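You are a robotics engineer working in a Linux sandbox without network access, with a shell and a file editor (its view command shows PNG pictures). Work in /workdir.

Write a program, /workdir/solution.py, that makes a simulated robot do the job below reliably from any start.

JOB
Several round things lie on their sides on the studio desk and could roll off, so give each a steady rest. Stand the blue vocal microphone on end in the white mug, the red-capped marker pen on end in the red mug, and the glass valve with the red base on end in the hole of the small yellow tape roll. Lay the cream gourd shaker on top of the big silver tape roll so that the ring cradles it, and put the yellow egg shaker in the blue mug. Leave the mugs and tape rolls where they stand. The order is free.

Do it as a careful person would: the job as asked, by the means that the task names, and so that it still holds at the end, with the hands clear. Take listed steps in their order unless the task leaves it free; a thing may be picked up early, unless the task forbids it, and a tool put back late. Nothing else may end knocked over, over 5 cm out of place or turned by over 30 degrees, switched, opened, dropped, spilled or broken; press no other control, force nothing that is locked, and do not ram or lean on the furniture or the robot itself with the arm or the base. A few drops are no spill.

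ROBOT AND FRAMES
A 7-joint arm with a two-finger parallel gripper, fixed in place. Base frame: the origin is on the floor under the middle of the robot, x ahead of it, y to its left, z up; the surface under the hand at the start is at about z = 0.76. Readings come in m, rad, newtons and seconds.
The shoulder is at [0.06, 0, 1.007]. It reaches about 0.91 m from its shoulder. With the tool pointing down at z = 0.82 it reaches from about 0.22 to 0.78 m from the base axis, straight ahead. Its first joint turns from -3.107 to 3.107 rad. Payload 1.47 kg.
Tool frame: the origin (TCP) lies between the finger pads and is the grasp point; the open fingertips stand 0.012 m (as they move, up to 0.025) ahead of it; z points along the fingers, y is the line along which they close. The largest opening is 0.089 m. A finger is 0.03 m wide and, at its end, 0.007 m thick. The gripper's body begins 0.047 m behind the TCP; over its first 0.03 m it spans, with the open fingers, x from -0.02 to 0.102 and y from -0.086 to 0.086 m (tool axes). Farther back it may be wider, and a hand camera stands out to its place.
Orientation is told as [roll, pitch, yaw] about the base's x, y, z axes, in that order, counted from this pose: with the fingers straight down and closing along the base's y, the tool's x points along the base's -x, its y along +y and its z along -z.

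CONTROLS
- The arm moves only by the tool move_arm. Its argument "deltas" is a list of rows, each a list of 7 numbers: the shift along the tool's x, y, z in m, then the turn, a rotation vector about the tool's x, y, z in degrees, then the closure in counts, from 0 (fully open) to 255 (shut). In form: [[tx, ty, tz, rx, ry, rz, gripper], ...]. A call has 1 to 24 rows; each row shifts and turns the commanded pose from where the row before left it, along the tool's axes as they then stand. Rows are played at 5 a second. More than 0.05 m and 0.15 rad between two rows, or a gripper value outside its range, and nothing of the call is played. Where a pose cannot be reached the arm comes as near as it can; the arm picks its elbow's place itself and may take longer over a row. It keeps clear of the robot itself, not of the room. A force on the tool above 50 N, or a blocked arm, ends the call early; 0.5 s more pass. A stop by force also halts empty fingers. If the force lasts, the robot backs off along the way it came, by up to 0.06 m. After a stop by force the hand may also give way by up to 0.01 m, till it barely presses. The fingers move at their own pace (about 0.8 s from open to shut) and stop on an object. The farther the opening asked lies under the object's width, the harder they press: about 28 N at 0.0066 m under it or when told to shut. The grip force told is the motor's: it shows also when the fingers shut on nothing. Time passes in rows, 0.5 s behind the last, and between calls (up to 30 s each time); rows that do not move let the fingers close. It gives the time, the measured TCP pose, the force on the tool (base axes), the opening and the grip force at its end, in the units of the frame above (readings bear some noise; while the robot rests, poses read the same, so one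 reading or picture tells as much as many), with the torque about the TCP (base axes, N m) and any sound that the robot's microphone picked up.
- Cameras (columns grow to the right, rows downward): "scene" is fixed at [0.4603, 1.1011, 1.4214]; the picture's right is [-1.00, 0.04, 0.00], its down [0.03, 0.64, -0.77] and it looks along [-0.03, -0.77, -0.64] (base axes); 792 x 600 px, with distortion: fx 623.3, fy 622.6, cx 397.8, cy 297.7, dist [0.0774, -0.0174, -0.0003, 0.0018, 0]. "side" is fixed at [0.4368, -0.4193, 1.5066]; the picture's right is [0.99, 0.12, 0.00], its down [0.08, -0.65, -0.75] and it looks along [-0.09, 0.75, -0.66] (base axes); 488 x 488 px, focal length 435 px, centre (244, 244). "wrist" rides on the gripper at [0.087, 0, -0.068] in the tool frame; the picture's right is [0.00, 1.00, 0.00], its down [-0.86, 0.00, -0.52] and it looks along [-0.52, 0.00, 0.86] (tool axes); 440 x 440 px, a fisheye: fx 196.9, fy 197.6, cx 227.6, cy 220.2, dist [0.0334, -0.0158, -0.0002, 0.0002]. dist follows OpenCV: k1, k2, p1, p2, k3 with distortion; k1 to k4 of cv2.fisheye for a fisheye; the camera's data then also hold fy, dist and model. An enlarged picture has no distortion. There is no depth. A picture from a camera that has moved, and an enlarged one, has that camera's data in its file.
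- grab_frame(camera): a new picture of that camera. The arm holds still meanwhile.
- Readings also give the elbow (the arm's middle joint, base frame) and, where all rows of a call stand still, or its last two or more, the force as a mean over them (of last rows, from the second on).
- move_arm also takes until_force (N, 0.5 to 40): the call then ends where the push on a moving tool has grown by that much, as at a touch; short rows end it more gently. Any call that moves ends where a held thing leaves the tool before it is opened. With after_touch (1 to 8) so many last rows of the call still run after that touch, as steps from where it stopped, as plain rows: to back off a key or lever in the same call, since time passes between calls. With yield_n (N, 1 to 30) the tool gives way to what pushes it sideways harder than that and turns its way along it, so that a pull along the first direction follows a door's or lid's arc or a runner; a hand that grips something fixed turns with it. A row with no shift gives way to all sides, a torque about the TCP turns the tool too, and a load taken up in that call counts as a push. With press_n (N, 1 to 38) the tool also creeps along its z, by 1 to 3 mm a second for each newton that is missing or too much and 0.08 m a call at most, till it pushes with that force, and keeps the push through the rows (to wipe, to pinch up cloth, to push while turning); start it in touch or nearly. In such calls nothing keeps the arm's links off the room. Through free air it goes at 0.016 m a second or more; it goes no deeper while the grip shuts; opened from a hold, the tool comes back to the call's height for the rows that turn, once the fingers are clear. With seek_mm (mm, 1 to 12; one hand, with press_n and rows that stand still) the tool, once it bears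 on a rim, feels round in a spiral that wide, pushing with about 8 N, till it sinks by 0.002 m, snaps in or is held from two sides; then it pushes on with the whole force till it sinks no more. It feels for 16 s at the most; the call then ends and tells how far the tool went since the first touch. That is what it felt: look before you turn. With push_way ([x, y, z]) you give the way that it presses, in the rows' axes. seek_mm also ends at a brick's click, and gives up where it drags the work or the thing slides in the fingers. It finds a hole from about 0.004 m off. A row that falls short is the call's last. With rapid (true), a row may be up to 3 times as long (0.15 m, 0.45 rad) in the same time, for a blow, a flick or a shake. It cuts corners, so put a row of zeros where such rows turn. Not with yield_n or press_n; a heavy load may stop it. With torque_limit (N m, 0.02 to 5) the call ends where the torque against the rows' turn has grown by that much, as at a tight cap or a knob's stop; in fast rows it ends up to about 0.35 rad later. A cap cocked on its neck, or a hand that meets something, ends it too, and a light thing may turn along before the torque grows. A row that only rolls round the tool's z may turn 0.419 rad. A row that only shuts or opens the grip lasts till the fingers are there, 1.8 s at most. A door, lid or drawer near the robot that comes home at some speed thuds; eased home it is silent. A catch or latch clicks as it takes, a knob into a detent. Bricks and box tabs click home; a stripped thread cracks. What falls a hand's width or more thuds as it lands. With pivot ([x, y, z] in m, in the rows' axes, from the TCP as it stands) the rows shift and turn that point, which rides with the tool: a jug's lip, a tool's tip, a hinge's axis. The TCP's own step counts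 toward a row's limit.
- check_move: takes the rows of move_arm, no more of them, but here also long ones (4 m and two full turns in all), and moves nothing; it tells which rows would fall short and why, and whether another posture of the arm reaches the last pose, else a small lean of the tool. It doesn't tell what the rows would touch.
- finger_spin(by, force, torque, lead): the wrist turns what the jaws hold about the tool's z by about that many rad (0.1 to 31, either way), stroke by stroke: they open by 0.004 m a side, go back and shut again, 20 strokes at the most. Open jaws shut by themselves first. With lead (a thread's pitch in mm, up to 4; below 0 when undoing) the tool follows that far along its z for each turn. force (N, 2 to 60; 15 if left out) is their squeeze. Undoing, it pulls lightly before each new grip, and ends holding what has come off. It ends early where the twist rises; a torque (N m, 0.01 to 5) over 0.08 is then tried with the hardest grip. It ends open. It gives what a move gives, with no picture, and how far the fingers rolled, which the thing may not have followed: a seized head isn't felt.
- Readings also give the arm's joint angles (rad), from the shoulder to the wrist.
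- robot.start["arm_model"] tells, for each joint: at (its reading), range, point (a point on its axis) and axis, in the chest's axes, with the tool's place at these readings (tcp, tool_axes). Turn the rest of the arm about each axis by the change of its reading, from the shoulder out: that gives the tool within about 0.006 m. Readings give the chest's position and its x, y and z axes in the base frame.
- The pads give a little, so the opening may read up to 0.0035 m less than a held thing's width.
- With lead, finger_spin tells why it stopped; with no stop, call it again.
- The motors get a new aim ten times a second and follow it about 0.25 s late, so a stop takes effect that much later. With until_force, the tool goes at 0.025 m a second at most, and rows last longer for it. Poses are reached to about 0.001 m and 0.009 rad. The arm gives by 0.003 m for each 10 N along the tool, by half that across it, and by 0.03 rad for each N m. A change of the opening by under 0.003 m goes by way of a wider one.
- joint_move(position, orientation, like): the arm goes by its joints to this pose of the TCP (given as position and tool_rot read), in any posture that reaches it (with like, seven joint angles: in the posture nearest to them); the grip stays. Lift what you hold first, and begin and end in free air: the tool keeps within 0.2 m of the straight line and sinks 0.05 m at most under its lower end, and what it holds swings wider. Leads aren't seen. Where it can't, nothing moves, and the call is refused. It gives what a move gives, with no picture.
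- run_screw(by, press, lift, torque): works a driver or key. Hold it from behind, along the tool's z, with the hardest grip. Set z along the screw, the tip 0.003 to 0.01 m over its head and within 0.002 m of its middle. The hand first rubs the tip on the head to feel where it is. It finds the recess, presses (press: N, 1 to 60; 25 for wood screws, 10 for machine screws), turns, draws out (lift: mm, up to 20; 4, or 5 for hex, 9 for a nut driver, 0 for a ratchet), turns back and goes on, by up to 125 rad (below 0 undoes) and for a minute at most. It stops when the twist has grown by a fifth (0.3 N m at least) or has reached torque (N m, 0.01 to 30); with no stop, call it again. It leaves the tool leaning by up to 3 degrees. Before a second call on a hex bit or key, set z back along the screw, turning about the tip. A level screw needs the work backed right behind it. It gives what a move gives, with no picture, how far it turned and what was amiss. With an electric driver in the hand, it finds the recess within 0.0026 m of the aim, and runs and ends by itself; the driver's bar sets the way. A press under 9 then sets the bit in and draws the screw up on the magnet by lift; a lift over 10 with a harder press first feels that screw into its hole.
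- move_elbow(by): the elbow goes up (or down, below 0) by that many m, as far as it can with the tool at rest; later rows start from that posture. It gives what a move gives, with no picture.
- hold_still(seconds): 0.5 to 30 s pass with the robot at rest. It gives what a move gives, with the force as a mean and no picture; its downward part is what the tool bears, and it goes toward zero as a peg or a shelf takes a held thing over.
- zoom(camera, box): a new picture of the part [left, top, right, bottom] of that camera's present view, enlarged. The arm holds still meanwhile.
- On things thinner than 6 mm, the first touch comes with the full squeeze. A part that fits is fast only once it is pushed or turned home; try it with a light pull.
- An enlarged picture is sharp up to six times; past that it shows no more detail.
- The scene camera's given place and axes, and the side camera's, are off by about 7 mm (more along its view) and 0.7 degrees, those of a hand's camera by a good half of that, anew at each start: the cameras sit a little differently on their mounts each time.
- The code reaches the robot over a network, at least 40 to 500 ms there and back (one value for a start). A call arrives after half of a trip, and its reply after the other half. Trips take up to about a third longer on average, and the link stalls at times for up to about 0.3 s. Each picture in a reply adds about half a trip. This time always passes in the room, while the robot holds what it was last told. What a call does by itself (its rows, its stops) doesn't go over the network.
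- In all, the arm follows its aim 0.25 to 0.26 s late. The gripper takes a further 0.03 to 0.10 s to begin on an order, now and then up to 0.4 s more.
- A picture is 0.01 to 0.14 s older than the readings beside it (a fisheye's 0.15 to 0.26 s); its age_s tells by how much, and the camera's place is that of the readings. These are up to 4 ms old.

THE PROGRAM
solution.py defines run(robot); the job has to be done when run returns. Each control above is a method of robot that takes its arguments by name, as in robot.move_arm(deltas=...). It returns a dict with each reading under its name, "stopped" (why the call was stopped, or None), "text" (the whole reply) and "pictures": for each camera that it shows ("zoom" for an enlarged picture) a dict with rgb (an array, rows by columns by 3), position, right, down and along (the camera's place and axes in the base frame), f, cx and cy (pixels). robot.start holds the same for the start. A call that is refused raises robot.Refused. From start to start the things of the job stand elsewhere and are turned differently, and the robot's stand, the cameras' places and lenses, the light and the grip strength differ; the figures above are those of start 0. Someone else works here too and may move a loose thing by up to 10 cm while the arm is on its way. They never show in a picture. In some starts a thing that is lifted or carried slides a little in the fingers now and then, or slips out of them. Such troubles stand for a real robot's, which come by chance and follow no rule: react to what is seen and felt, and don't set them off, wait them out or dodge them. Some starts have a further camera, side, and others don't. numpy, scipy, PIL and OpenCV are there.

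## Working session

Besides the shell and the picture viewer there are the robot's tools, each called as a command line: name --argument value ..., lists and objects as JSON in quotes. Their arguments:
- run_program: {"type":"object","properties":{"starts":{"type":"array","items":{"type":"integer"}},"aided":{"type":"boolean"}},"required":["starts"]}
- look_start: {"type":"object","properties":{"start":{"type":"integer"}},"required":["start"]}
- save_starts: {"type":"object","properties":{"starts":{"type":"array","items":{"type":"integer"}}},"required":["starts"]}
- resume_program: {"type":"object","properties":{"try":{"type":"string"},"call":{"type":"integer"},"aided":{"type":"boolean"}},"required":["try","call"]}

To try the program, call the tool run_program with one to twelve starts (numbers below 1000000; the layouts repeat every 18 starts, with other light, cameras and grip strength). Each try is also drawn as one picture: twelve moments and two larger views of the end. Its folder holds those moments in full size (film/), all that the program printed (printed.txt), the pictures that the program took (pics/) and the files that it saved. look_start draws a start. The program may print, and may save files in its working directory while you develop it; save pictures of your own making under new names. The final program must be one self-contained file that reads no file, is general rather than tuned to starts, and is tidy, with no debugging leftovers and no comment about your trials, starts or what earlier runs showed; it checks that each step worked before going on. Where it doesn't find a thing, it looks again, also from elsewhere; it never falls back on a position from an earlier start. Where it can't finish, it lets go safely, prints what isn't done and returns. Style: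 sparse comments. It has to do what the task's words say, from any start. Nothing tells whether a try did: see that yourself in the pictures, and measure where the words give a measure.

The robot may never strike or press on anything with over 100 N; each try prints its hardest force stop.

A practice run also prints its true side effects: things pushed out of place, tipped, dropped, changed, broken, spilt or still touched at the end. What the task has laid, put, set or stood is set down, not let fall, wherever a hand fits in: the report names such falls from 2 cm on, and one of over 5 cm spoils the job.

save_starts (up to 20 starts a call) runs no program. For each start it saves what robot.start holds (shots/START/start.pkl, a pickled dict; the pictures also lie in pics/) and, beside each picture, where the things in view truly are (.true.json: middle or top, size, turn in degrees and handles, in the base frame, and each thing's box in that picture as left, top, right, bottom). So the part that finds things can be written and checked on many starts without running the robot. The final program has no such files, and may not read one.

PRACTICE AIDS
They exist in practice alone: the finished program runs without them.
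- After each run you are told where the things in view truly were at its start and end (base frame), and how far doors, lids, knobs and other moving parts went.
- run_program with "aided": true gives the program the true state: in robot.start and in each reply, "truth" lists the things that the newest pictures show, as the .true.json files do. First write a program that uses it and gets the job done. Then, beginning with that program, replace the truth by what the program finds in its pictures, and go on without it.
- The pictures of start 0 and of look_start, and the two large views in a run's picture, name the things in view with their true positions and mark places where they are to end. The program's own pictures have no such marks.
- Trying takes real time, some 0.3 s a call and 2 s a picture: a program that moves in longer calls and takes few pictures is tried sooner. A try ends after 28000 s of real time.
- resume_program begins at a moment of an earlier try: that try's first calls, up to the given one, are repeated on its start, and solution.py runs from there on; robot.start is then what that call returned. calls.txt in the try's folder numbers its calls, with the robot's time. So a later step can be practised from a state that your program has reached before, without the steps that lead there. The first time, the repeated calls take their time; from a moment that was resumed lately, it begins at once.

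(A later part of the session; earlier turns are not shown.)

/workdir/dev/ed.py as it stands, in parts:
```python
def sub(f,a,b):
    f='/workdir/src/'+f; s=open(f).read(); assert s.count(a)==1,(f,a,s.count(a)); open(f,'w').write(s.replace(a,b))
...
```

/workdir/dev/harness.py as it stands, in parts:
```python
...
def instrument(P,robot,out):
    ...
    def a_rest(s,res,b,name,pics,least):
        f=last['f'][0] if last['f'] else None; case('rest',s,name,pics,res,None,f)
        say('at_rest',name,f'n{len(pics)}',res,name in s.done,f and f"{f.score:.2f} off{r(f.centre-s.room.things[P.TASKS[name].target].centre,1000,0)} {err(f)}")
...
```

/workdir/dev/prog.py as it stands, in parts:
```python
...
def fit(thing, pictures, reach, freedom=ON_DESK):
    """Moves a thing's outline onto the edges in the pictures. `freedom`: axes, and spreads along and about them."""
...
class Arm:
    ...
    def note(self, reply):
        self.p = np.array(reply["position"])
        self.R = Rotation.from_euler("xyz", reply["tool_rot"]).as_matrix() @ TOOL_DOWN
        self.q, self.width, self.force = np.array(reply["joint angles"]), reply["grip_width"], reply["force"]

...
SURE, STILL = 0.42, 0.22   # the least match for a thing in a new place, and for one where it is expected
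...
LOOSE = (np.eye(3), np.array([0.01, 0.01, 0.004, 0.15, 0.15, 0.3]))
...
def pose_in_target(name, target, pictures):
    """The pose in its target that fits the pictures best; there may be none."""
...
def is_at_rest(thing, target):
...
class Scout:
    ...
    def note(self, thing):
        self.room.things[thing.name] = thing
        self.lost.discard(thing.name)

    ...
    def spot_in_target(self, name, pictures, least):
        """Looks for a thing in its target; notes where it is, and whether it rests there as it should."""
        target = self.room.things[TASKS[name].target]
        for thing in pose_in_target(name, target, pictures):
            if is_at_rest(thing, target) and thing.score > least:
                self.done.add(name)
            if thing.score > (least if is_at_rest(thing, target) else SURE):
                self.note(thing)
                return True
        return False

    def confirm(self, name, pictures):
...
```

```bash
cd /workdir && export OPENBLAS_NUM_THREADS=1 && cp -r src v/src_c8b && cd dev && python3 - <<'E'
from ed import *
sub(J,'''        for thing in pose_in_target(name, target, pictures):
            if is_at_rest(thing, target) and thing.score > least:
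                self.done.add(name)
            if thing.score > (least if is_at_rest(thing, target) else SURE):
                self.note(thing)
                return True
        return False
''','''        thing = max(pose_in_target(name, target, pictures) + [fit(self.room.things[name], pictures, 0.008, LOOSE)],
                    key=lambda pose: pose.score)
        if is_at_rest(thing, target) and thing.score > least:
            self.done.add(name)
        if name in self.done or thing.score > SURE:
            self.note(thing)
''')
E
cd .. && sh dev/build.sh && grep -n "spot_in_target" dev/prog.py; cat src/a_head.py src/b_shapes.py; cat dev/use_harness.sh
```

```text
1505:    def spot_in_target(self, name, pictures, least):
1522:            self.spot_in_target(name, pictures + self.eyes.close_ups(self.eyes.fixed, spot, 0.11), 0.3)
1524:            self.spot_in_target(name, [view] + self.eyes.close_ups(self.eyes.errors, spot, 0.11), 0.26)
"""Gives the round things on the studio desk a steady rest in the mugs and tape rolls."""
import warnings
from contextlib import suppress
from dataclasses import dataclass, replace
from itertools import islice

import cv2
import numpy as np
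from scipy.sparse.csgraph import dijkstra
from scipy.spatial.transform import Rotation

DESK = 0.76
UP = np.array([0.0, 0.0, 1.0])
SHOULDER = np.array([0.06, 0.0, 0.0])
TOOL_DOWN = np.diag([-1.0, 1.0, -1.0])


class Trouble(Exception):
    """A step did not go as planned."""


def norm(v):
    return np.linalg.norm(v, axis=-1)


def unit(v):
    v = np.asarray(v, float)
    return v / np.maximum(norm(v), 1e-12)[..., None]


def dot(a, b):
    return np.sum(a * b, axis=-1)


def level(v):
    return np.asarray(v, float) * [1, 1, 0]


def heading(angle):
    return np.stack([np.cos(angle), np.sin(angle), np.zeros_like(angle)], -1)


def turn(vector):
    return Rotation.from_rotvec(vector).as_matrix()


def angle_between(a, b):
    return np.arccos(np.clip(dot(a, b), -1, 1))


def ramp(x, zero, one):
    return np.clip((x - zero) / (one - zero), 0, 1)


def tool_axes(z, x):
    z = unit(z)
    x = unit(x - dot(x, z)[..., None] * z)
    return np.stack([x, np.cross(z, x), z], -1)


# ---------------------------------------------------------------- shapes

class Shape:
    """A body of revolution. Its outline lists (height, radius, colour up to the next point), in mm.

    `glass` is the radius of a clear envelope around it.
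    """

    def __init__(self, outline, key, rest=0.0, droop=0.0, hollow=False, glass=0.0):
        self.s = np.array([p[0] for p in outline]) / 1000
        self.r = np.array([p[1] for p in outline]) / 1000
        self.colours = np.array([COLOURS.index(p[2]) for p in outline[:-1]])
        self.normals = unit(np.stack([np.diff(self.s), -np.diff(self.r)], -1))
        self.lengths = np.hypot(np.diff(self.s), np.diff(self.r))
        self.foot, self.top, self.radius = self.s.min(), self.s.max(), self.r.max()
        self.bore, self.slender = self.r[-1] if hollow else 0.0, self.top > 3 * self.radius
        self.key, self.rest, self.droop, self.hollow, self.glass = COLOURS.index(key), rest, droop, hollow, glass

    def opaque_at(self, s):
        last = np.argmax(self.s) + 1
        return np.interp(s, self.s[:last], self.r[:last], left=0, right=0)

    def radius_at(self, s):
        return np.maximum(self.opaque_at(s), self.glass)

    def stations(self, spacing):
        """Points along the outline: their segment, height and radius."""
        counts = np.maximum(1, np.round(self.lengths / spacing)).astype(int)
        i = np.repeat(np.arange(len(counts)), counts)
        t = np.concatenate([(np.arange(n) + 0.5) / n for n in counts])
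        return i, self.s[i] + t * np.diff(self.s)[i], self.r[i] + t * np.diff(self.r)[i]

    def lying(self, xy, yaw):
        centre = np.concatenate([xy, np.full(np.shape(yaw) + (1,), DESK + self.rest)], -1)
        if self.hollow:
            return centre, np.broadcast_to(UP, centre.shape)
        return centre, unit(heading(yaw) + self.droop * UP)


COLOURS = ("any", "red", "blue", "navy", "yellow", "bleached", "cream", "white", "pale", "grey", "lining", "dark",
           "card", "wood")
WOOD = COLOURS.index("wood")
WOOD_TINT = np.float32([1.19, 1, 0.76])


def mug(glaze, rim, inside, key):
    return Shape([(2, 38.5, glaze), (94, 39, rim), (94.1, 35.7, inside), (70, 35.5, None)], key, hollow=True)


SHAPES = {
    "red mug": mug("red", "any", "grey", "red"),
    "blue mug": mug("navy", "any", "grey", "navy"),
    "silver roll": Shape([(0, 57.5, "any"), (48, 57.5, "white"), (48, 40.8, "card"), (48, 38, "card"),
                          (25, 38, None)], "white", hollow=True),
    "yellow roll": Shape([(0, 31, "yellow"), (19, 31, "bleached"), (19, 20.3, "any"), (19, 17.25, "card"),
                          (9, 17.25, None)], "yellow", hollow=True),
    "white mug": mug("pale", "white", "lining", "lining"),
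    "microphone": Shape([(-105, 0, "blue"), (-105, 13.5, "blue"), (-102, 15.8, "blue"), (42, 16, "dark"),
                         (43, 17.5, "dark"), (58, 20, "grey"), (74, 24, "grey"), (88, 22, "grey"),
                         (101, 13.5, "grey"), (105.5, 0, None)], "blue", rest=0.0206, droop=0.044),
    "gourd": Shape([(-68, 0, "any"), (-68, 19, "cream"), (-46, 30.5, "cream"), (-20, 34.3, "cream"),
                    (20, 34.3, "cream"), (46, 30.5, "cream"), (68, 19, "any"), (68, 0, None)], "cream", rest=0.035),
    "egg": Shape([(-28, 0, "yellow"), (-27.5, 11.5, "yellow"), (-18, 20, "yellow"), (-4, 22, "yellow"),
                  (16, 17, "yellow"), (26.5, 8, "yellow"), (28, 0, None)], "yellow", rest=0.0215),
    "pen": Shape([(-67.5, 0, "red"), (-67.5, 8.2, "red"), (-59, 8.4, "white"), (20.5, 8.4, "red"),
                  (22, 8.9, "red"), (64, 8.8, "red"), (67.5, 7, "red"), (67.5, 0, None)], "red", rest=0.009),
    "valve": Shape([(-35.5, 0, "any"), (-35.5, 15.4, "red"), (-13.5, 15.4, "any"), (-13.4, 8, "any"),
                    (27, 8, "dark"), (27.1, 11.5, "dark"), (36, 13, "dark"), (44, 9.5, "dark"), (49, 0, None)],
                   "red", rest=0.0155, glass=0.0153),
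}


@dataclass
class Thing:
    name: str
    centre: np.ndarray
    axis: np.ndarray
    score: float = 0.0
    side: tuple = (0.0, 0.0, 1.0)   # the side that was on top as it lay

    @property
    def shape(self):
        return SHAPES[self.name]

    def point(self, s):
        return self.centre + np.multiply.outer(s, self.axis)

    def in_tool(self, p, R):
        return replace(self, centre=(self.centre - p) @ R, axis=self.axis @ R, side=self.side @ R)

    def in_room(self, p, R):
        return replace(self, centre=p + R @ self.centre, axis=R @ self.axis, side=R @ self.side)


sh /workdir/dev/build.sh
cat > /workdir/solution.py <<EOF
import os,sys,shutil; os.environ['OPENBLAS_NUM_THREADS']='1'; sys.path.insert(0,'/workdir/dev')
import prog,harness
def run(robot):
    shutil.copy('/workdir/dev/prog.py','prog_used.py'); harness.run(robot,prog,noside=${1:-False})
EOF
```

```bash
cd /workdir && cat src/g_arm.py; sed -n 1,54p dev/harness.py; sed -n 76,140p dev/harness.py
```

```text
# ---------------------------------------------------------------- moving

class Arm:
    def __init__(self, robot):
        self.robot, self.chain, self.closure = robot, Chain(robot.start), 0
        self.note(robot.start)

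    def note(self, reply):
        self.p = np.array(reply["position"])
        self.R = Rotation.from_euler("xyz", reply["tool_rot"]).as_matrix() @ TOOL_DOWN
        self.q, self.width, self.force = np.array(reply["joint angles"]), reply["grip_width"], reply["force"]

    def order(self, control, **arguments):
        try:
            reply = control(**arguments)
        except self.robot.Refused as refusal:
            return str(refusal)
        self.note(reply)
        return reply["stopped"]

    def follow(self, poses, **options):
        """Moves through poses that lie close together; tells why, if it stopped early."""
        for first in range(0, len(poses), 24):
            part = poses[first:first + 24]
            rows = [[*((p1 - p0) @ R0).tolist(), *Rotation.from_matrix(R0.T @ R1).as_rotvec(degrees=True).tolist(),
                     self.closure] for (p0, R0), (p1, R1) in zip([(self.p, self.R)] + part, part)]
            stopped = self.order(self.robot.move_arm, deltas=rows, **options)
            if stopped or norm(self.p - part[-1][0]) > 0.012:
                return stopped or "fell short"
        return None

    def line(self, p, R=None, step=0.03, **options):
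        shift, twist = p - self.p, Rotation.from_matrix(np.eye(3) if R is None else R @ self.R.T).as_rotvec()
        count = int(max(norm(shift) / step, norm(twist) / max(3.5 * step, 0.02))) + 1
        return self.follow([(self.p + t * shift, turn(t * twist) @ self.R) for t in np.arange(1, count + 1) / count],
                           **options)

    def settle(self, p, R):
        """Goes to a pose nearby, and then takes out what the arm fell short by."""
        for _ in range(3):
            stopped = self.line(p, R, step=0.005, until_force=10)
            if stopped or (norm(p - self.p) < 0.001 and np.abs(R - self.R).max() < 0.008):
                return stopped
        return None

    def jump(self, goal):
        """Lets the arm go to a posture by its joints; where it refuses, leads the tool along the same way."""
        p, R = self.chain.forward(np.linspace(self.q, goal, int(np.abs(goal - self.q).sum() / 0.045) + 2))[:2]
        with warnings.catch_warnings(action="ignore"):   # a level tool has no unique roll and yaw
            angles = Rotation.from_matrix(R[-1] @ TOOL_DOWN).as_euler("xyz")
        try:
            reply = self.robot.joint_move(position=p[-1].tolist(), orientation=angles.tolist(), like=goal.tolist())
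        except self.robot.Refused:
            return self.follow(list(zip(p[1:], R[1:])))
        self.note(reply)
        return reply["stopped"]

    def press_down(self, **options):
        return self.order(self.robot.move_arm, deltas=[[0, 0, 0, 0, 0, 0, self.closure]] * 6,
                          push_way=(-UP @ self.R).tolist(), **options)

    def fingers(self, width):
        self.closure = int(np.clip((WIDEST - width) / 0.000348, 0, 255))
        self.order(self.robot.move_arm, deltas=[[0, 0, 0, 0, 0, 0, self.closure]])

    def rest(self, seconds=0.5):
        self.order(self.robot.hold_still, seconds=seconds)


"""Development wrapper: logs each step of the job against the truth (when aided) to dbg.txt."""
import sys,time,traceback,json,pickle,resource
sys.path.insert(0,'/workdir/dev')
import numpy as np
from guard import Guard,Overdue
from truth import convert
NAMES={'gourd':'gourd shaker','egg':'egg shaker','pen':'marker pen','microphone':'vocal microphone','valve':'amplifier valve','silver roll':'duct tape','yellow roll':'insulating tape'}
def instrument(P,robot,out):
    t0=time.time(); c0=time.process_time(); known={}
    def say(*a):
        print(f"{len(robot.log)-1:3d} {next(x[2]['clock'] for x in reversed(robot.log) if isinstance(x[2],dict) and 'clock' in x[2]):6.1f}s cpu{time.process_time()-c0:4.0f}",*a,file=out,flush=True)
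    def r(v,k=1000,d=1): return np.round(np.asarray(v,float)*k,d).tolist()
    def tru(name,near):
        T=None
        for n,k,rep in reversed(robot.log[-6:]):
            if isinstance(rep,dict) and rep.get('truth'):
                c=[t for t in rep['truth'] if t['name']==NAMES.get(name,'mug')]
                if c:
                    t=min(c,key=lambda t:np.linalg.norm(np.array(t['centre'])-near))
                    if name in NAMES or np.linalg.norm(np.array(t['centre'])-near)<0.16: return t
    def err(th):
        t=tru(th.name,th.centre)
        if not t: return 'notruth'
        c=np.array(t['centre'],float)
        if 'mug' in th.name: c=c-0.019*P.heading(np.radians(t['yaw']))
        mid=th.centre+(th.shape.top/2*P.UP if th.shape.hollow else 0)
        s=f"err{r(mid-c,1000,0)}"
        if not th.shape.hollow:
            off=0 if th.name in('gourd','pen') else -90
            s+=f" yaw {np.degrees(np.arctan2(th.axis[1],th.axis[0])):.0f}/{(t['yaw']+off+180)%360-180:.0f} elev {np.degrees(np.arcsin(th.axis[2])):.0f}/tilt{t.get('tilt')} z{t['foot_top_z']}"
        return s
    def wrap(cls,name,after,before=None):
        f=getattr(cls,name)
        def g(self,*a,**k):
            b=before(self,*a,**k) if before else None
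            try: res=f(self,*a,**k)
            except P.Trouble as e:
                if not getattr(e,'said',0): say(name,'TROUBLE',e); e.said=1
                raise
            except ValueError as e:
                if not getattr(e,'said',0): say(name,'BUG',e); traceback.print_exc(file=out); e.said=1
                raise
            after(self,res,b,*a,**k); return res
        setattr(cls,name,g)
    dv=P.Eyes.develop
    def develop(s,camera,data):
        pic=dv(s,camera,data); key=camera if len(robot.log)==1 else next(iter(robot.log[-1][2]['pictures']))
        pic.meta=(len(robot.log)-1,key,camera,s.arm.p,s.arm.R,s.arm.width,s.arm.q); return pic
    P.Eyes.develop=develop
    def case(kind,s,name,pics,res,args=None,th=None):
        tup=lambda t:t and (t.name,t.centre,t.axis,t.score,t.side)
        th=th or s.room.things.get(name)
        robot.cases.append(dict(kind=kind,name=name,call=len(robot.log)-1,pics=[p.meta for p in pics],res=res,args=args,thing=tup(th),truth=th and tru(name,th.centre),
            errors={c:e.copy() for c,e in s.eyes.errors.items()},things=[tup(t) for t in s.room.things.values()],held=tup(s.held),done=set(s.done),lost=set(s.lost),handles=dict(s.room.handles),lamp=s.room.lamp))
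    wrap(P.Job,'pick_up',lambda s,res,b,*a,**k:say('picked',s.held.name,f'w{s.arm.width*1000:.1f}',r(s.held.centre)))
    wrap(P.Job,'carry',lambda s,e,b,d:say('carry',d.__name__,f'cost{e.cost:.1f} tilt{np.degrees(P.angle_between(e.R[:,2],-P.UP)):.0f} to go {r(e.outer-s.arm.p,1000,0)} w{s.arm.width*1000:.1f}',r(e.q,1,1)))
    wrap(P.Job,'lower',lambda s,res,b,*a:say('lower short',r(res),robot.last['force'],robot.last['stopped']))
    wrap(P.Job,'let_go',lambda s,res,b,*a:say('let go'))
    wrap(P.Job,'recover',lambda s,res,b,*a:say('recovered'))
    wrap(P.Job,'set_down_here',lambda s,res,b,*a:say('set down here'))
    wrap(P.Job,'check_grip',lambda s,res,b,*a,**k:s.held is b or say('SAGGED',err(s.held.in_room(s.arm.p,s.arm.R))),lambda s,*a,**k:s.held)
    wrap(P.Job,'stow',lambda s,res,b,n,w:n in s.done or say('postponed',n))
    wrap(P.Arm,'press_down',lambda s,res,b,**k:say('feel',k,r(s.p-b),robot.last['force'],str(robot.last['stopped'])[:50]),lambda s,**k:s.p)
    wrap(P.Scout,'seek_out',lambda s,res,b,*a:say('sought',a,res))
    wrap(P.Scout,'travel',lambda s,res,b,*a:res or say('no route'))
    wrap(P.Scout,'survey',lambda s,res,b:say('survey',{c:r(e) for c,e in s.eyes.errors.items()},'lamp',s.room.lamp and r(s.room.lamp[0][:2],1000,0),'\n    '+'; '.join(f'{n} {t.score:.2f}' for n,t in s.room.things.items()),'handles',[(round(np.degrees(np.arctan2(h[1],h[0]))),(tru(n,s.room.things[n].centre) or {}).get('yaw')) for n,h in s.room.handles.items()]))
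    def a_order(s,res,b,control,**k):
        if res: say('  stopped:',res[:200],robot.last.get('force'))
    wrap(P.Arm,'order',a_order)
    return say
def run(robot,P,seconds=6000,calls=600,noside=False):
    if noside:
        robot.start['pictures'].pop('side',None)
    robot=Guard(robot,seconds,calls); robot.cases=[]; out=open('dbg.txt','w'); t=time.time()
    say=instrument(P,robot,out)
    try: P.run(robot)
    except BaseException as e:
        print('CRASH',repr(e)[:200]); traceback.print_exc(file=out)
    finally:
        say('end'); robot.save(); pickle.dump(robot.cases,open('cases.pkl','wb')); out.close(); print(f'wall {time.time()-t:.0f}s cpu {time.process_time():.0f}s calls {robot._n} rss {resource.getrusage(0).ru_maxrss//1024}MB')
```

```bash
cd /workdir && sed -i "s/f=last\['f'\]\[0\] if last\['f'\] else None; case('rest',s,name,pics,res,None,f)/res=name in s.done; f=s.room.things[name] if res else last['f'][0] if last['f'] else None; case('rest',s,name,pics,res,None,f)/" dev/harness.py && sh dev/use_harness.sh False && cat solution.py && df -h /workdir | tail -1
```

```text
import os,sys,shutil; os.environ['OPENBLAS_NUM_THREADS']='1'; sys.path.insert(0,'/workdir/dev')
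import prog,harness
def run(robot):
    shutil.copy('/workdir/dev/prog.py','prog_used.py'); harness.run(robot,prog,noside=False)
/dev/vda        252G  5.6G   76G   7% /
```

run_program --starts '[175,176,177,178,179,180,181,182,183,184,186,187]' --aided true

```text
start 175: the program ran to its end; ended at 307 s after 216 calls; force stops 0; side effects: none; picture: runs/033_start175/film.png
truly, at the start (base frame, m): gourd shaker middle [0.822, 0.022, 0.795], turned -150.0 degrees; duct tape middle [0.418, 0.105, 0.784], turned 156.0 degrees; egg shaker middle [0.349, 0.575, 0.781], turned 112.0 degrees; mug middle [0.478, 0.636, 0.807], turned -121.0 degrees; marker pen middle [0.391, 0.486, 0.769], turned -135.0 degrees; mug middle [0.231, 0.286, 0.807], turned -165.0 degrees; vocal microphone middle [0.547, 0.553, 0.784], turned 139.0 degrees; mug middle [0.717, 0.338, 0.807], turned -104.0 degrees; amplifier valve middle [0.417, 0.413, 0.775], turned 138.0 degrees; insulating tape middle [0.494, 0.288, 0.769], turned 119.0 degrees
truly, at the end (base frame, m): gourd shaker middle [0.417, 0.105, 0.843], turned -72.0 degrees; duct tape middle [0.418, 0.105, 0.784], turned 156.0 degrees; egg shaker middle [0.49, 0.656, 0.788], turned 108.0 degrees; mug middle [0.477, 0.636, 0.807], turned -119.0 degrees; marker pen middle [0.248, 0.29, 0.834], turned 161.0 degrees; mug middle [0.231, 0.286, 0.807], turned -165.0 degrees; vocal microphone middle [0.717, 0.356, 0.872], turned 58.0 degrees; mug middle [0.717, 0.338, 0.807], turned -104.0 degrees; amplifier valve middle [0.498, 0.292, 0.807], turned 17.0 degrees; insulating tape middle [0.497, 0.291, 0.769], turned 118.0 degrees
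truly, parts that move: right gooseneck lamp switch turns from 0 (shut) to 38 (open) degrees: 38 at the start, 38 to 38 on the way, 38 at the end; desk writing board slides from 0 (shut) to 320 (open) mm: 0 at the start, 0 to 0 on the way, 0 at the end; keyboard c six key turns from 0 (shut) to 2 (open) degrees: -0 at the start, -0 to -0 on the way, -0 at the end; keyboard b five key turns from 0 (shut) to 2 (open) degrees: -0 at the start, -0 to -0 on the way, -0 at the end; transport remote save button slides from 0 (shut) to 4 (open) mm: -0 at the start, -0 to -0 on the way, -0 at the end; transport remote record button slides from 0 (shut) to 4 (open) mm: -0 at the start, -0 to -0 on the way, -0 at the end; transport remote tempo knob turns from 0 (shut) to 270 (open) degrees: 180 at the start, 180 to 180 on the way, 180 at the end; transport remote play button slides from 0 (shut) to 4 (open) mm: -0 at the start, -0 to -0 on the way, -0 at the end
REFUSED joint_move it found no way there; nothing moved
All five things are at rest.
wall 403s cpu 60s calls 216 rss 237MB

start 176: the program ran to its end; ended at 273 s after 188 calls; force stops 0; side effects: none; picture: runs/033_start176/film.png
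truly, at the start (base frame, m): gourd shaker middle [0.607, 0.192, 0.795], turned 94.0 degrees; duct tape middle [0.45, 0.103, 0.784], turned -160.0 degrees; egg shaker middle [0.344, 0.568, 0.781], turned 5.0 degrees; mug middle [0.489, 0.682, 0.807], turned 20.0 degrees; marker pen middle [0.412, 0.52, 0.769], turned 58.0 degrees; mug middle [0.328, 0.298, 0.807], turned 122.0 degrees; vocal microphone middle [0.557, 0.529, 0.784], turned -58.0 degrees; mug middle [0.753, 0.383, 0.807], turned 118.0 degrees; amplifier valve middle [0.409, 0.388, 0.775], turned 130.0 degrees; insulating tape middle [0.554, 0.337, 0.769], turned 26.0 degrees
truly, at the end (base frame, m): gourd shaker middle [0.45, 0.106, 0.842], turned 84.0 degrees; duct tape middle [0.45, 0.103, 0.784], turned -160.0 degrees; egg shaker middle [0.476, 0.674, 0.788], turned -29.0 degrees; mug middle [0.489, 0.682, 0.807], turned 19.0 degrees; marker pen middle [0.338, 0.284, 0.834], turned -54.0 degrees; mug middle [0.328, 0.298, 0.807], turned 122.0 degrees; vocal microphone middle [0.757, 0.371, 0.872], turned 66.0 degrees; mug middle [0.753, 0.383, 0.807], turned 118.0 degrees; amplifier valve middle [0.552, 0.338, 0.807], turned 41.0 degrees; insulating tape middle [0.553, 0.338, 0.769], turned 26.0 degrees
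truly, parts that move: desk writing board slides from 0 (shut) to 320 (open) mm: 0 at the start, 0 to 0 on the way, 0 at the end; keyboard c six key turns from 0 (shut) to 2 (open) degrees: -0 at the start, -0 to -0 on the way, -0 at the end; keyboard b five key turns from 0 (shut) to 2 (open) degrees: -0 at the start, -0 to -0 on the way, -0 at the end; keyboard a five key turns from 0 (shut) to 2 (open) degrees: -0 at the start, -0 to -0 on the way, -0 at the end; keyboard a sharp five key turns from 0 (shut) to 2 (open) degrees: -0 at the start, -0 to -0 on the way, -0 at the end; transport remote save button slides from 0 (shut) to 4 (open) mm: -0 at the start, -0 to -0 on the way, -0 at the end; transport remote record button slides from 0 (shut) to 4 (open) mm: -0 at the start, -0 to -0 on the way, -0 at the end; transport remote tempo knob turns from 0 (shut) to 270 (open) degrees: 180 at the start, 180 to 180 on the way, 180 at the end
REFUSED joint_move it found no way there; nothing moved
All five things are at rest.
wall 364s cpu 56s calls 188 rss 236MB

start 177: the program ran to its end; ended at 271 s after 186 calls; force stops 0; side effects: none; picture: runs/033_start177/film.png
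truly, at the start (base frame, m): gourd shaker middle [0.697, 0.011, 0.795], turned 65.0 degrees; duct tape middle [0.489, 0.036, 0.784], turned 115.0 degrees; egg shaker middle [0.251, 0.377, 0.781], turned 95.0 degrees; mug middle [0.551, 0.605, 0.807], turned 45.0 degrees; marker pen middle [0.437, 0.522, 0.769], turned -7.0 degrees; mug middle [0.331, 0.196, 0.807], turned 27.0 degrees; vocal microphone middle [0.557, 0.402, 0.784], turned 145.0 degrees; mug middle [0.783, 0.304, 0.807], turned 106.0 degrees; amplifier valve middle [0.362, 0.337, 0.775], turned -112.0 degrees; insulating tape middle [0.595, 0.253, 0.769], turned -135.0 degrees
truly, at the end (base frame, m): gourd shaker middle [0.489, 0.036, 0.843], turned 85.0 degrees; duct tape middle [0.489, 0.036, 0.784], turned 115.0 degrees; egg shaker middle [0.545, 0.587, 0.789], turned 140.0 degrees; mug middle [0.549, 0.604, 0.807], turned 43.0 degrees; marker pen middle [0.319, 0.189, 0.834], turned -101.0 degrees; mug middle [0.331, 0.196, 0.807], turned 27.0 degrees; vocal microphone middle [0.787, 0.289, 0.872], turned 54.0 degrees; mug middle [0.783, 0.304, 0.807], turned 106.0 degrees; amplifier valve middle [0.596, 0.253, 0.807], turned 54.0 degrees; insulating tape middle [0.595, 0.253, 0.769], turned -135.0 degrees
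truly, parts that move: right gooseneck lamp switch turns from 0 (shut) to 38 (open) degrees: 38 at the start, 38 to 38 on the way, 38 at the end; transport remote save button slides from 0 (shut) to 4 (open) mm: -0 at the start, -0 to -0 on the way, -0 at the end; transport remote record button slides from 0 (shut) to 4 (open) mm: -0 at the start, -0 to -0 on the way, -0 at the end; transport remote tempo knob turns from 0 (shut) to 270 (open) degrees: 180 at the start, 180 to 180 on the way, 180 at the end; transport remote play button slides from 0 (shut) to 4 (open) mm: -0 at the start, -0 to -0 on the way, -0 at the end; transport remote stop button slides from 0 (shut) to 4 (open) mm: -0 at the start, -0 to -0 on the way, -0 at the end; keyboard c six key turns from 0 (shut) to 2 (open) degrees: -0 at the start, -0 to -0 on the way, -0 at the end; keyboard b five key turns from 0 (shut) to 2 (open) degrees: -0 at the start, -0 to -0 on the way, -0 at the end
All five things are at rest.
wall 404s cpu 71s calls 186 rss 233MB

start 178: the program ran to its end; ended at 314 s after 198 calls; force stops 0; side effects: none; picture: runs/033_start178/film.png
truly, at the start (base frame, m): gourd shaker middle [0.807, 0.054, 0.795], turned -76.0 degrees; duct tape middle [0.424, 0.112, 0.784], turned -72.0 degrees; egg shaker middle [0.135, 0.383, 0.781], turned -14.0 degrees; mug middle [0.464, 0.692, 0.807], turned 45.0 degrees; marker pen middle [0.364, 0.593, 0.769], turned -119.0 degrees; mug middle [0.327, 0.263, 0.807], turned 34.0 degrees; vocal microphone middle [0.496, 0.584, 0.784], turned 128.0 degrees; mug middle [0.68, 0.259, 0.807], turned -69.0 degrees; amplifier valve middle [0.339, 0.432, 0.775], turned 80.0 degrees; insulating tape middle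 [0.615, 0.371, 0.769], turned -51.0 degrees
truly, at the end (base frame, m): gourd shaker middle [0.428, 0.112, 0.842], turned -143.0 degrees; duct tape middle [0.424, 0.112, 0.784], turned -72.0 degrees; egg shaker middle [0.459, 0.674, 0.788], turned -16.0 degrees; mug middle [0.464, 0.692, 0.807], turned 45.0 degrees; marker pen middle [0.309, 0.25, 0.834], turned -55.0 degrees; mug middle [0.327, 0.263, 0.807], turned 34.0 degrees; vocal microphone middle [0.672, 0.28, 0.872], turned 26.0 degrees; mug middle [0.68, 0.259, 0.807], turned -69.0 degrees; amplifier valve middle [0.615, 0.371, 0.807], turned 42.0 degrees; insulating tape middle [0.615, 0.371, 0.769], turned -51.0 degrees
truly, parts that move: right gooseneck lamp switch turns from 0 (shut) to 38 (open) degrees: 38 at the start, 38 to 38 on the way, 38 at the end; desk writing board slides from 0 (shut) to 320 (open) mm: 0 at the start, 0 to 0 on the way, 0 at the end; keyboard c six key turns from 0 (shut) to 2 (open) degrees: -0 at the start, -0 to -0 on the way, -0 at the end; keyboard b five key turns from 0 (shut) to 2 (open) degrees: -0 at the start, -0 to -0 on the way, -0 at the end; transport remote save button slides from 0 (shut) to 4 (open) mm: -0 at the start, -0 to -0 on the way, -0 at the end; keyboard a sharp five key turns from 0 (shut) to 2 (open) degrees: -0 at the start, -0 to -0 on the way, -0 at the end; transport remote record button slides from 0 (shut) to 4 (open) mm: -0 at the start, -0 to -0 on the way, -0 at the end; transport remote play button slides from 0 (shut) to 4 (open) mm: -0 at the start, -0 to -0 on the way, -0 at the end
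All five things are at rest.
wall 403s cpu 57s calls 198 rss 239MB

start 179: the program ran to its end; ended at 297 s after 198 calls; force stops 0; side effects: none; picture: runs/033_start179/film.png
truly, at the start (base frame, m): gourd shaker middle [0.701, 0.153, 0.795], turned 4.0 degrees; duct tape middle [0.504, -0.001, 0.784], turned 153.0 degrees; egg shaker middle [0.159, 0.401, 0.781], turned -54.0 degrees; mug middle [0.56, 0.587, 0.807], turned 14.0 degrees; marker pen middle [0.401, 0.511, 0.769], turned -10.0 degrees; mug middle [0.314, 0.275, 0.807], turned 17.0 degrees; vocal microphone middle [0.577, 0.416, 0.784], turned -29.0 degrees; mug middle [0.788, 0.33, 0.807], turned 17.0 degrees; amplifier valve middle [0.432, 0.332, 0.775], turned -135.0 degrees; insulating tape middle [0.573, 0.276, 0.769], turned -135.0 degrees
truly, at the end (base frame, m): gourd shaker middle [0.505, -0.003, 0.843], turned -13.0 degrees; duct tape middle [0.504, -0.001, 0.784], turned 153.0 degrees; egg shaker middle [0.532, 0.588, 0.789], turned -50.0 degrees; mug middle [0.56, 0.587, 0.807], turned 14.0 degrees; marker pen middle [0.363, 0.21, 0.834], turned -80.0 degrees; mug middle [0.382, 0.215, 0.807], turned 15.0 degrees; vocal microphone middle [0.768, 0.326, 0.872], turned 66.0 degrees; mug middle [0.788, 0.33, 0.807], turned 17.0 degrees; amplifier valve middle [0.572, 0.276, 0.807], turned 43.0 degrees; insulating tape middle [0.573, 0.276, 0.769], turned -135.0 degrees
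truly, parts that move: right gooseneck lamp switch turns from 0 (shut) to 38 (open) degrees: 38 at the start, 38 to 38 on the way, 38 at the end; desk writing board slides from 0 (shut) to 320 (open) mm: 0 at the start, 0 to 0 on the way, 0 at the end; keyboard c six key turns from 0 (shut) to 2 (open) degrees: -0 at the start, -0 to -0 on the way, -0 at the end; transport remote save button slides from 0 (shut) to 4 (open) mm: -0 at the start, -0 to -0 on the way, -0 at the end; keyboard b five key turns from 0 (shut) to 2 (open) degrees: -0 at the start, -0 to -0 on the way, -0 at the end; keyboard a sharp five key turns from 0 (shut) to 2 (open) degrees: -0 at the start, -0 to -0 on the way, -0 at the end; transport remote tempo knob turns from 0 (shut) to 270 (open) degrees: 180 at the start, 180 to 180 on the way, 180 at the end; transport remote stop button slides from 0 (shut) to 4 (open) mm: -0 at the start, -0 to -0 on the way, -0 at the end
All five things are at rest.
wall 411s cpu 68s calls 198 rss 240MB

start 180: the program ran to its end; ended at 321 s after 196 calls; force stops 0; side effects: none; picture: runs/033_start180/film.png
truly, at the start (base frame, m): gourd shaker middle [0.591, 0.084, 0.795], turned 128.0 degrees; duct tape middle [0.469, 0.249, 0.784], turned 99.0 degrees; egg shaker middle [0.171, 0.395, 0.781], turned -160.0 degrees; mug middle [0.523, 0.704, 0.807], turned 45.0 degrees; marker pen middle [0.428, 0.603, 0.769], turned 135.0 degrees; mug middle [0.264, 0.35, 0.807], turned 45.0 degrees; vocal microphone middle [0.549, 0.54, 0.784], turned -35.0 degrees; mug middle [0.773, 0.392, 0.807], turned -83.0 degrees; amplifier valve middle [0.342, 0.53, 0.775], turned 99.0 degrees; insulating tape middle [0.551, 0.369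, 0.769], turned -34.0 degrees
truly, at the end (base frame, m): gourd shaker middle [0.472, 0.249, 0.843], turned 144.0 degrees; duct tape middle [0.469, 0.249, 0.784], turned 99.0 degrees; egg shaker middle [0.506, 0.699, 0.788], turned 142.0 degrees; mug middle [0.52, 0.704, 0.807], turned 46.0 degrees; marker pen middle [0.241, 0.332, 0.834], turned -160.0 degrees; mug middle [0.264, 0.35, 0.807], turned 45.0 degrees; vocal microphone middle [0.767, 0.411, 0.872], turned 79.0 degrees; mug middle [0.773, 0.392, 0.807], turned -83.0 degrees; amplifier valve middle [0.552, 0.369, 0.807], turned 42.0 degrees; insulating tape middle [0.551, 0.369, 0.769], turned -34.0 degrees
truly, parts that move: keyboard c six key turns from 0 (shut) to 2 (open) degrees: -0 at the start, -0 to -0 on the way, -0 at the end; transport remote save button slides from 0 (shut) to 4 (open) mm: -0 at the start, -0 to -0 on the way, -0 at the end; keyboard b five key turns from 0 (shut) to 2 (open) degrees: -0 at the start, -0 to -0 on the way, -0 at the end; transport remote record button slides from 0 (shut) to 4 (open) mm: -0 at the start, -0 to -0 on the way, -0 at the end; keyboard a sharp five key turns from 0 (shut) to 2 (open) degrees: -0 at the start, -0 to -0 on the way, -0 at the end; transport remote tempo knob turns from 0 (shut) to 270 (open) degrees: 180 at the start, 180 to 180 on the way, 180 at the end; transport remote play button slides from 0 (shut) to 4 (open) mm: -0 at the start, -0 to -0 on the way, -0 at the end; transport remote stop button slides from 0 (shut) to 4 (open) mm: -0 at the start, -0 to -0 on the way, -0 at the end
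All five things are at rest.
wall 435s cpu 71s calls 196 rss 240MB

start 181: the program ran to its end; ended at 288 s after 199 calls; force stops 0; side effects: none; picture: runs/033_start181/film.png
truly, at the start (base frame, m): gourd shaker middle [0.829, 0.068, 0.795], turned 115.0 degrees; duct tape middle [0.515, 0.04, 0.784], turned 134.0 degrees; egg shaker middle [0.307, 0.34, 0.781], turned -97.0 degrees; mug middle [0.549, 0.608, 0.807], turned 45.0 degrees; marker pen middle [0.322, 0.463, 0.769], turned -21.0 degrees; mug middle [0.364, 0.19, 0.807], turned 21.0 degrees; vocal microphone middle [0.573, 0.421, 0.784], turned -128.0 degrees; mug middle [0.765, 0.305, 0.807], turned 20.0 degrees; amplifier valve middle [0.423, 0.321, 0.775], turned 126.0 degrees; insulating tape middle [0.593, 0.256, 0.769], turned -135.0 degrees
truly, at the end (base frame, m): gourd shaker middle [0.512, 0.035, 0.841], turned 48.0 degrees; duct tape middle [0.515, 0.04, 0.784], turned 134.0 degrees; egg shaker middle [0.535, 0.597, 0.788], turned 118.0 degrees; mug middle [0.547, 0.606, 0.807], turned 46.0 degrees; marker pen middle [0.345, 0.182, 0.834], turned -104.0 degrees; mug middle [0.364, 0.19, 0.807], turned 21.0 degrees; vocal microphone middle [0.747, 0.3, 0.872], turned 54.0 degrees; mug middle [0.765, 0.305, 0.807], turned 20.0 degrees; amplifier valve middle [0.593, 0.256, 0.807], turned 29.0 degrees; insulating tape middle [0.593, 0.256, 0.769], turned -135.0 degrees
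truly, parts that move: right gooseneck lamp switch turns from 0 (shut) to 38 (open) degrees: 38 at the start, 38 to 38 on the way, 38 at the end; desk writing board slides from 0 (shut) to 320 (open) mm: 0 at the start, 0 to 0 on the way, 0 at the end; transport remote save button slides from 0 (shut) to 4 (open) mm: -0 at the start, -0 to -0 on the way, -0 at the end; keyboard c six key turns from 0 (shut) to 2 (open) degrees: -0 at the start, -0 to -0 on the way, -0 at the end; transport remote record button slides from 0 (shut) to 4 (open) mm: -0 at the start, -0 to -0 on the way, -0 at the end; keyboard b five key turns from 0 (shut) to 2 (open) degrees: -0 at the start, -0 to -0 on the way, -0 at the end; transport remote tempo knob turns from 0 (shut) to 270 (open) degrees: 180 at the start, 180 to 180 on the way, 180 at the end; transport remote play button slides from 0 (shut) to 4 (open) mm: -0 at the start, -0 to -0 on the way, -0 at the end
All five things are at rest.
wall 396s cpu 62s calls 199 rss 242MB

start 182: the program ran to its end; ended at 274 s after 196 calls; force stops 0; side effects: none; picture: runs/033_start182/film.png
truly, at the start (base frame, m): gourd shaker middle [0.385, -0.373, 0.795], turned -82.0 degrees; duct tape middle [0.416, -0.181, 0.784], turned -96.0 degrees; egg shaker middle [0.523, 0.133, 0.781], turned -67.0 degrees; mug middle [0.873, 0.17, 0.807], turned 0.0 degrees; marker pen middle [0.741, 0.177, 0.769], turned 135.0 degrees; mug middle [0.432, 0.011, 0.807], turned -156.0 degrees; vocal microphone middle [0.811, 0.023, 0.784], turned -105.0 degrees; mug middle [0.774, -0.241, 0.807], turned 157.0 degrees; amplifier valve middle [0.407, 0.162, 0.775], turned 163.0 degrees; insulating tape middle [0.652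, -0.089, 0.769], turned -167.0 degrees; right gooseneck lamp switch middle [0.415, -0.479, 0.789], turned to 38.0 degrees (shut 0.0, open 38.0)
truly, at the end (base frame, m): gourd shaker middle [0.417, -0.18, 0.843], turned -60.0 degrees; duct tape middle [0.416, -0.181, 0.784], turned -96.0 degrees; egg shaker middle [0.85, 0.175, 0.788], turned -106.0 degrees; mug middle [0.873, 0.17, 0.807], turned 0.0 degrees; marker pen middle [0.449, 0.017, 0.834], turned -128.0 degrees; mug middle [0.432, 0.011, 0.807], turned -156.0 degrees; vocal microphone middle [0.79, -0.248, 0.872], turned 30.0 degrees; mug middle [0.774, -0.241, 0.807], turned 157.0 degrees; amplifier valve middle [0.652, -0.088, 0.807], turned 5.0 degrees; insulating tape middle [0.652, -0.089, 0.769], turned -167.0 degrees
truly, parts that move: right gooseneck lamp switch turns from 0 (shut) to 38 (open) degrees: 38 at the start, 38 to 38 on the way, 38 at the end; desk writing board slides from 0 (shut) to 320 (open) mm: 0 at the start, 0 to 0 on the way, 0 at the end; transport remote save button slides from 0 (shut) to 4 (open) mm: -0 at the start, -0 to -0 on the way, -0 at the end; transport remote tempo knob turns from 0 (shut) to 270 (open) degrees: 180 at the start, 180 to 180 on the way, 180 at the end; keyboard c six key turns from 0 (shut) to 2 (open) degrees: -0 at the start, -0 to -0 on the way, -0 at the end; keyboard b five key turns from 0 (shut) to 2 (open) degrees: -0 at the start, -0 to -0 on the way, -0 at the end; keyboard a sharp five key turns from 0 (shut) to 2 (open) degrees: -0 at the start, -0 to -0 on the way, -0 at the end; transport remote record button slides from 0 (shut) to 4 (open) mm: -0 at the start, -0 to -0 on the way, -0 at the end
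All five things are at rest.
wall 380s cpu 61s calls 196 rss 237MB

start 183: the program ran to its end; ended at 335 s after 221 calls; force stops 0; side effects: none; picture: runs/033_start183/film.png
truly, at the start (base frame, m): gourd shaker middle [0.781, 0.052, 0.795], turned -49.0 degrees; duct tape middle [0.427, 0.079, 0.784], turned 14.0 degrees; egg shaker middle [0.196, 0.316, 0.781], turned -39.0 degrees; mug middle [0.478, 0.592, 0.807], turned -49.0 degrees; marker pen middle [0.414, 0.516, 0.769], turned 106.0 degrees; mug middle [0.326, 0.173, 0.807], turned 46.0 degrees; vocal microphone middle [0.616, 0.458, 0.784], turned -25.0 degrees; mug middle [0.742, 0.24, 0.807], turned 42.0 degrees; amplifier valve middle [0.39, 0.361, 0.775], turned 86.0 degrees; insulating tape middle [0.573, 0.275, 0.769], turned -135.0 degrees
truly, at the end (base frame, m): gourd shaker middle [0.424, 0.079, 0.843], turned -96.0 degrees; duct tape middle [0.427, 0.079, 0.784], turned 13.0 degrees; egg shaker middle [0.462, 0.607, 0.788], turned -44.0 degrees; mug middle [0.478, 0.592, 0.807], turned -49.0 degrees; marker pen middle [0.315, 0.158, 0.834], turned -112.0 degrees; mug middle [0.326, 0.173, 0.807], turned 46.0 degrees; vocal microphone middle [0.731, 0.226, 0.872], turned 42.0 degrees; mug middle [0.742, 0.24, 0.807], turned 42.0 degrees; amplifier valve middle [0.571, 0.276, 0.807], turned 30.0 degrees; insulating tape middle [0.573, 0.275, 0.769], turned -135.0 degrees
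truly, parts that move: right gooseneck lamp switch turns from 0 (shut) to 38 (open) degrees: 38 at the start, 38 to 38 on the way, 38 at the end; keyboard c six key turns from 0 (shut) to 2 (open) degrees: -0 at the start, -0 to -0 on the way, -0 at the end; transport remote save button slides from 0 (shut) to 4 (open) mm: -0 at the start, -0 to -0 on the way, -0 at the end; keyboard b five key turns from 0 (shut) to 2 (open) degrees: -0 at the start, -0 to -0 on the way, -0 at the end; transport remote record button slides from 0 (shut) to 4 (open) mm: -0 at the start, -0 to -0 on the way, -0 at the end; keyboard a sharp five key turns from 0 (shut) to 2 (open) degrees: -0 at the start, -0 to -0 on the way, -0 at the end; transport remote play button slides from 0 (shut) to 4 (open) mm: -0 at the start, -0 to -0 on the way, -0 at the end; transport remote tempo knob turns from 0 (shut) to 270 (open) degrees: 180 at the start, 180 to 180 on the way, 180 at the end
Trouble: the fingers missed the egg
All five things are at rest.
wall 409s cpu 63s calls 221 rss 245MB

start 184: the program ran to its end; ended at 301 s after 199 calls; force stops 0; side effects: none; picture: runs/033_start184/film.png
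truly, at the start (base frame, m): gourd shaker middle [0.779, -0.021, 0.795], turned 88.0 degrees; duct tape middle [0.609, 0.047, 0.784], turned 67.0 degrees; egg shaker middle [0.42, 0.194, 0.781], turned -29.0 degrees; mug middle [0.33, 0.396, 0.807], turned 90.0 degrees; marker pen middle [0.273, 0.23, 0.769], turned 91.0 degrees; mug middle [0.452, -0.11, 0.807], turned -172.0 degrees; vocal microphone middle [0.526, 0.312, 0.784], turned -113.0 degrees; mug middle [0.745, 0.345, 0.807], turned -43.0 degrees; amplifier valve middle [0.451, 0.063, 0.775], turned -157.0 degrees; insulating tape middle [0.61, 0.178, 0.769], turned -90.0 degrees
truly, at the end (base frame, m): gourd shaker middle [0.608, 0.048, 0.842], turned 96.0 degrees; duct tape middle [0.609, 0.047, 0.784], turned 67.0 degrees; egg shaker middle [0.324, 0.373, 0.788], turned -62.0 degrees; mug middle [0.33, 0.396, 0.807], turned 90.0 degrees; marker pen middle [0.47, -0.107, 0.834], turned -69.0 degrees; mug middle [0.452, -0.11, 0.807], turned -172.0 degrees; vocal microphone middle [0.729, 0.353, 0.872], turned 150.0 degrees; mug middle [0.745, 0.345, 0.807], turned -43.0 degrees; amplifier valve middle [0.611, 0.177, 0.807], turned 54.0 degrees; insulating tape middle [0.61, 0.178, 0.769], turned -90.0 degrees
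truly, parts that move: keyboard c six key turns from 0 (shut) to 2 (open) degrees: -0 at the start, -0 to -0 on the way, -0 at the end; keyboard b five key turns from 0 (shut) to 2 (open) degrees: -0 at the start, -0 to -0 on the way, -0 at the end; keyboard a five key turns from 0 (shut) to 2 (open) degrees: -0 at the start, -0 to -0 on the way, -0 at the end; keyboard a sharp five key turns from 0 (shut) to 2 (open) degrees: -0 at the start, -0 to -0 on the way, -0 at the end; keyboard g five key turns from 0 (shut) to 2 (open) degrees: -0 at the start, -0 to -0 on the way, -0 at the end; transport remote save button slides from 0 (shut) to 4 (open) mm: -0 at the start, -0 to -0 on the way, -0 at the end; transport remote record button slides from 0 (shut) to 4 (open) mm: -0 at the start, -0 to -0 on the way, -0 at the end; right gooseneck lamp switch turns from 0 (shut) to 38 (open) degrees: 38 at the start, 38 to 38 on the way, 38 at the end
All five things are at rest.
wall 416s cpu 72s calls 199 rss 239MB

start 186: the program ran to its end; ended at 340 s after 221 calls; force stops 0; side effects: none; picture: runs/033_start186/film.png
truly, at the start (base frame, m): gourd shaker middle [0.783, 0.087, 0.795], turned -135.0 degrees; duct tape middle [0.409, 0.192, 0.784], turned -46.0 degrees; egg shaker middle [0.217, 0.351, 0.781], turned -87.0 degrees; mug middle [0.55, 0.655, 0.807], turned 92.0 degrees; marker pen middle [0.404, 0.55, 0.769], turned 123.0 degrees; mug middle [0.295, 0.295, 0.807], turned -135.0 degrees; vocal microphone middle [0.583, 0.527, 0.784], turned -45.0 degrees; mug middle [0.745, 0.281, 0.807], turned 113.0 degrees; amplifier valve middle [0.244, 0.426, 0.775], turned -140.0 degrees; insulating tape middle [0.573, 0.337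, 0.769], turned 0.0 degrees
truly, at the end (base frame, m): gourd shaker middle [0.408, 0.193, 0.843], turned -108.0 degrees; duct tape middle [0.409, 0.192, 0.784], turned -46.0 degrees; egg shaker middle [0.548, 0.645, 0.788], turned 120.0 degrees; mug middle [0.549, 0.653, 0.807], turned 94.0 degrees; marker pen middle [0.306, 0.31, 0.834], turned -176.0 degrees; mug middle [0.295, 0.295, 0.807], turned -135.0 degrees; vocal microphone middle [0.75, 0.267, 0.872], turned 54.0 degrees; mug middle [0.745, 0.281, 0.807], turned 113.0 degrees; amplifier valve middle [0.572, 0.338, 0.807], turned 48.0 degrees; insulating tape middle [0.573, 0.337, 0.769], turned 0.0 degrees
truly, parts that move: keyboard c six key turns from 0 (shut) to 2 (open) degrees: -0 at the start, -0 to -0 on the way, -0 at the end; keyboard b five key turns from 0 (shut) to 2 (open) degrees: -0 at the start, -0 to -0 on the way, -0 at the end; keyboard a five key turns from 0 (shut) to 2 (open) degrees: -0 at the start, -0 to -0 on the way, -0 at the end; keyboard a sharp five key turns from 0 (shut) to 2 (open) degrees: -0 at the start, -0 to -0 on the way, -0 at the end; transport remote save button slides from 0 (shut) to 4 (open) mm: -0 at the start, -0 to -0 on the way, -0 at the end; transport remote record button slides from 0 (shut) to 4 (open) mm: -0 at the start, -0 to -0 on the way, -0 at the end; transport remote tempo knob turns from 0 (shut) to 270 (open) degrees: 180 at the start, 180 to 180 on the way, 180 at the end; transport remote play button slides from 0 (shut) to 4 (open) mm: -0 at the start, -0 to -0 on the way, -0 at the end
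Trouble: the gourd slid out to the fingertips
All five things are at rest.
wall 433s cpu 65s calls 221 rss 235MB

start 187: the program ran to its end; ended at 401 s after 249 calls; force stops 0; side effects: none; picture: runs/033_start187/film.png
truly, at the start (base frame, m): gourd shaker middle [0.88, 0.125, 0.795], turned -47.0 degrees; duct tape middle [0.451, 0.18, 0.784], turned 142.0 degrees; egg shaker middle [0.321, 0.443, 0.781], turned -153.0 degrees; mug middle [0.554, 0.61, 0.807], turned -53.0 degrees; marker pen middle [0.438, 0.451, 0.769], turned 51.0 degrees; mug middle [0.317, 0.246, 0.807], turned -135.0 degrees; vocal microphone middle [0.605, 0.478, 0.784], turned -45.0 degrees; mug middle [0.766, 0.359, 0.807], turned -45.0 degrees; amplifier valve middle [0.42, 0.326, 0.775], turned -70.0 degrees; insulating tape middle [0.56, 0.291, 0.769], turned -149.0 degrees
truly, at the end (base frame, m): gourd shaker middle [0.45, 0.179, 0.843], turned -84.0 degrees; duct tape middle [0.451, 0.18, 0.784], turned 142.0 degrees; egg shaker middle [0.542, 0.631, 0.788], turned 125.0 degrees; mug middle [0.553, 0.61, 0.807], turned -54.0 degrees; marker pen middle [0.332, 0.259, 0.834], turned -53.0 degrees; mug middle [0.317, 0.246, 0.807], turned -135.0 degrees; vocal microphone middle [0.756, 0.372, 0.872], turned 66.0 degrees; mug middle [0.766, 0.359, 0.807], turned -45.0 degrees; amplifier valve middle [0.561, 0.291, 0.807], turned 66.0 degrees; insulating tape middle [0.56, 0.291, 0.769], turned -149.0 degrees
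truly, parts that move: right gooseneck lamp switch turns from 0 (shut) to 38 (open) degrees: 38 at the start, 38 to 38 on the way, 38 at the end; transport remote save button slides from 0 (shut) to 4 (open) mm: -0 at the start, -0 to -0 on the way, -0 at the end; transport remote record button slides from 0 (shut) to 4 (open) mm: -0 at the start, -0 to -0 on the way, -0 at the end; transport remote tempo knob turns from 0 (shut) to 270 (open) degrees: 180 at the start, 180 to 180 on the way, 180 at the end; transport remote play button slides from 0 (shut) to 4 (open) mm: -0 at the start, -0 to -0 on the way, -0 at the end; keyboard c six key turns from 0 (shut) to 2 (open) degrees: -0 at the start, -0 to -0 on the way, -0 at the end; keyboard b five key turns from 0 (shut) to 2 (open) degrees: -0 at the start, -0 to -0 on the way, -0 at the end; keyboard a five key turns from 0 (shut) to 2 (open) degrees: -0 at the start, -0 to -0 on the way, -0 at the end
REFUSED joint_move it found no way there; nothing moved
All five things are at rest.
wall 484s cpu 80s calls 249 rss 240MB
```

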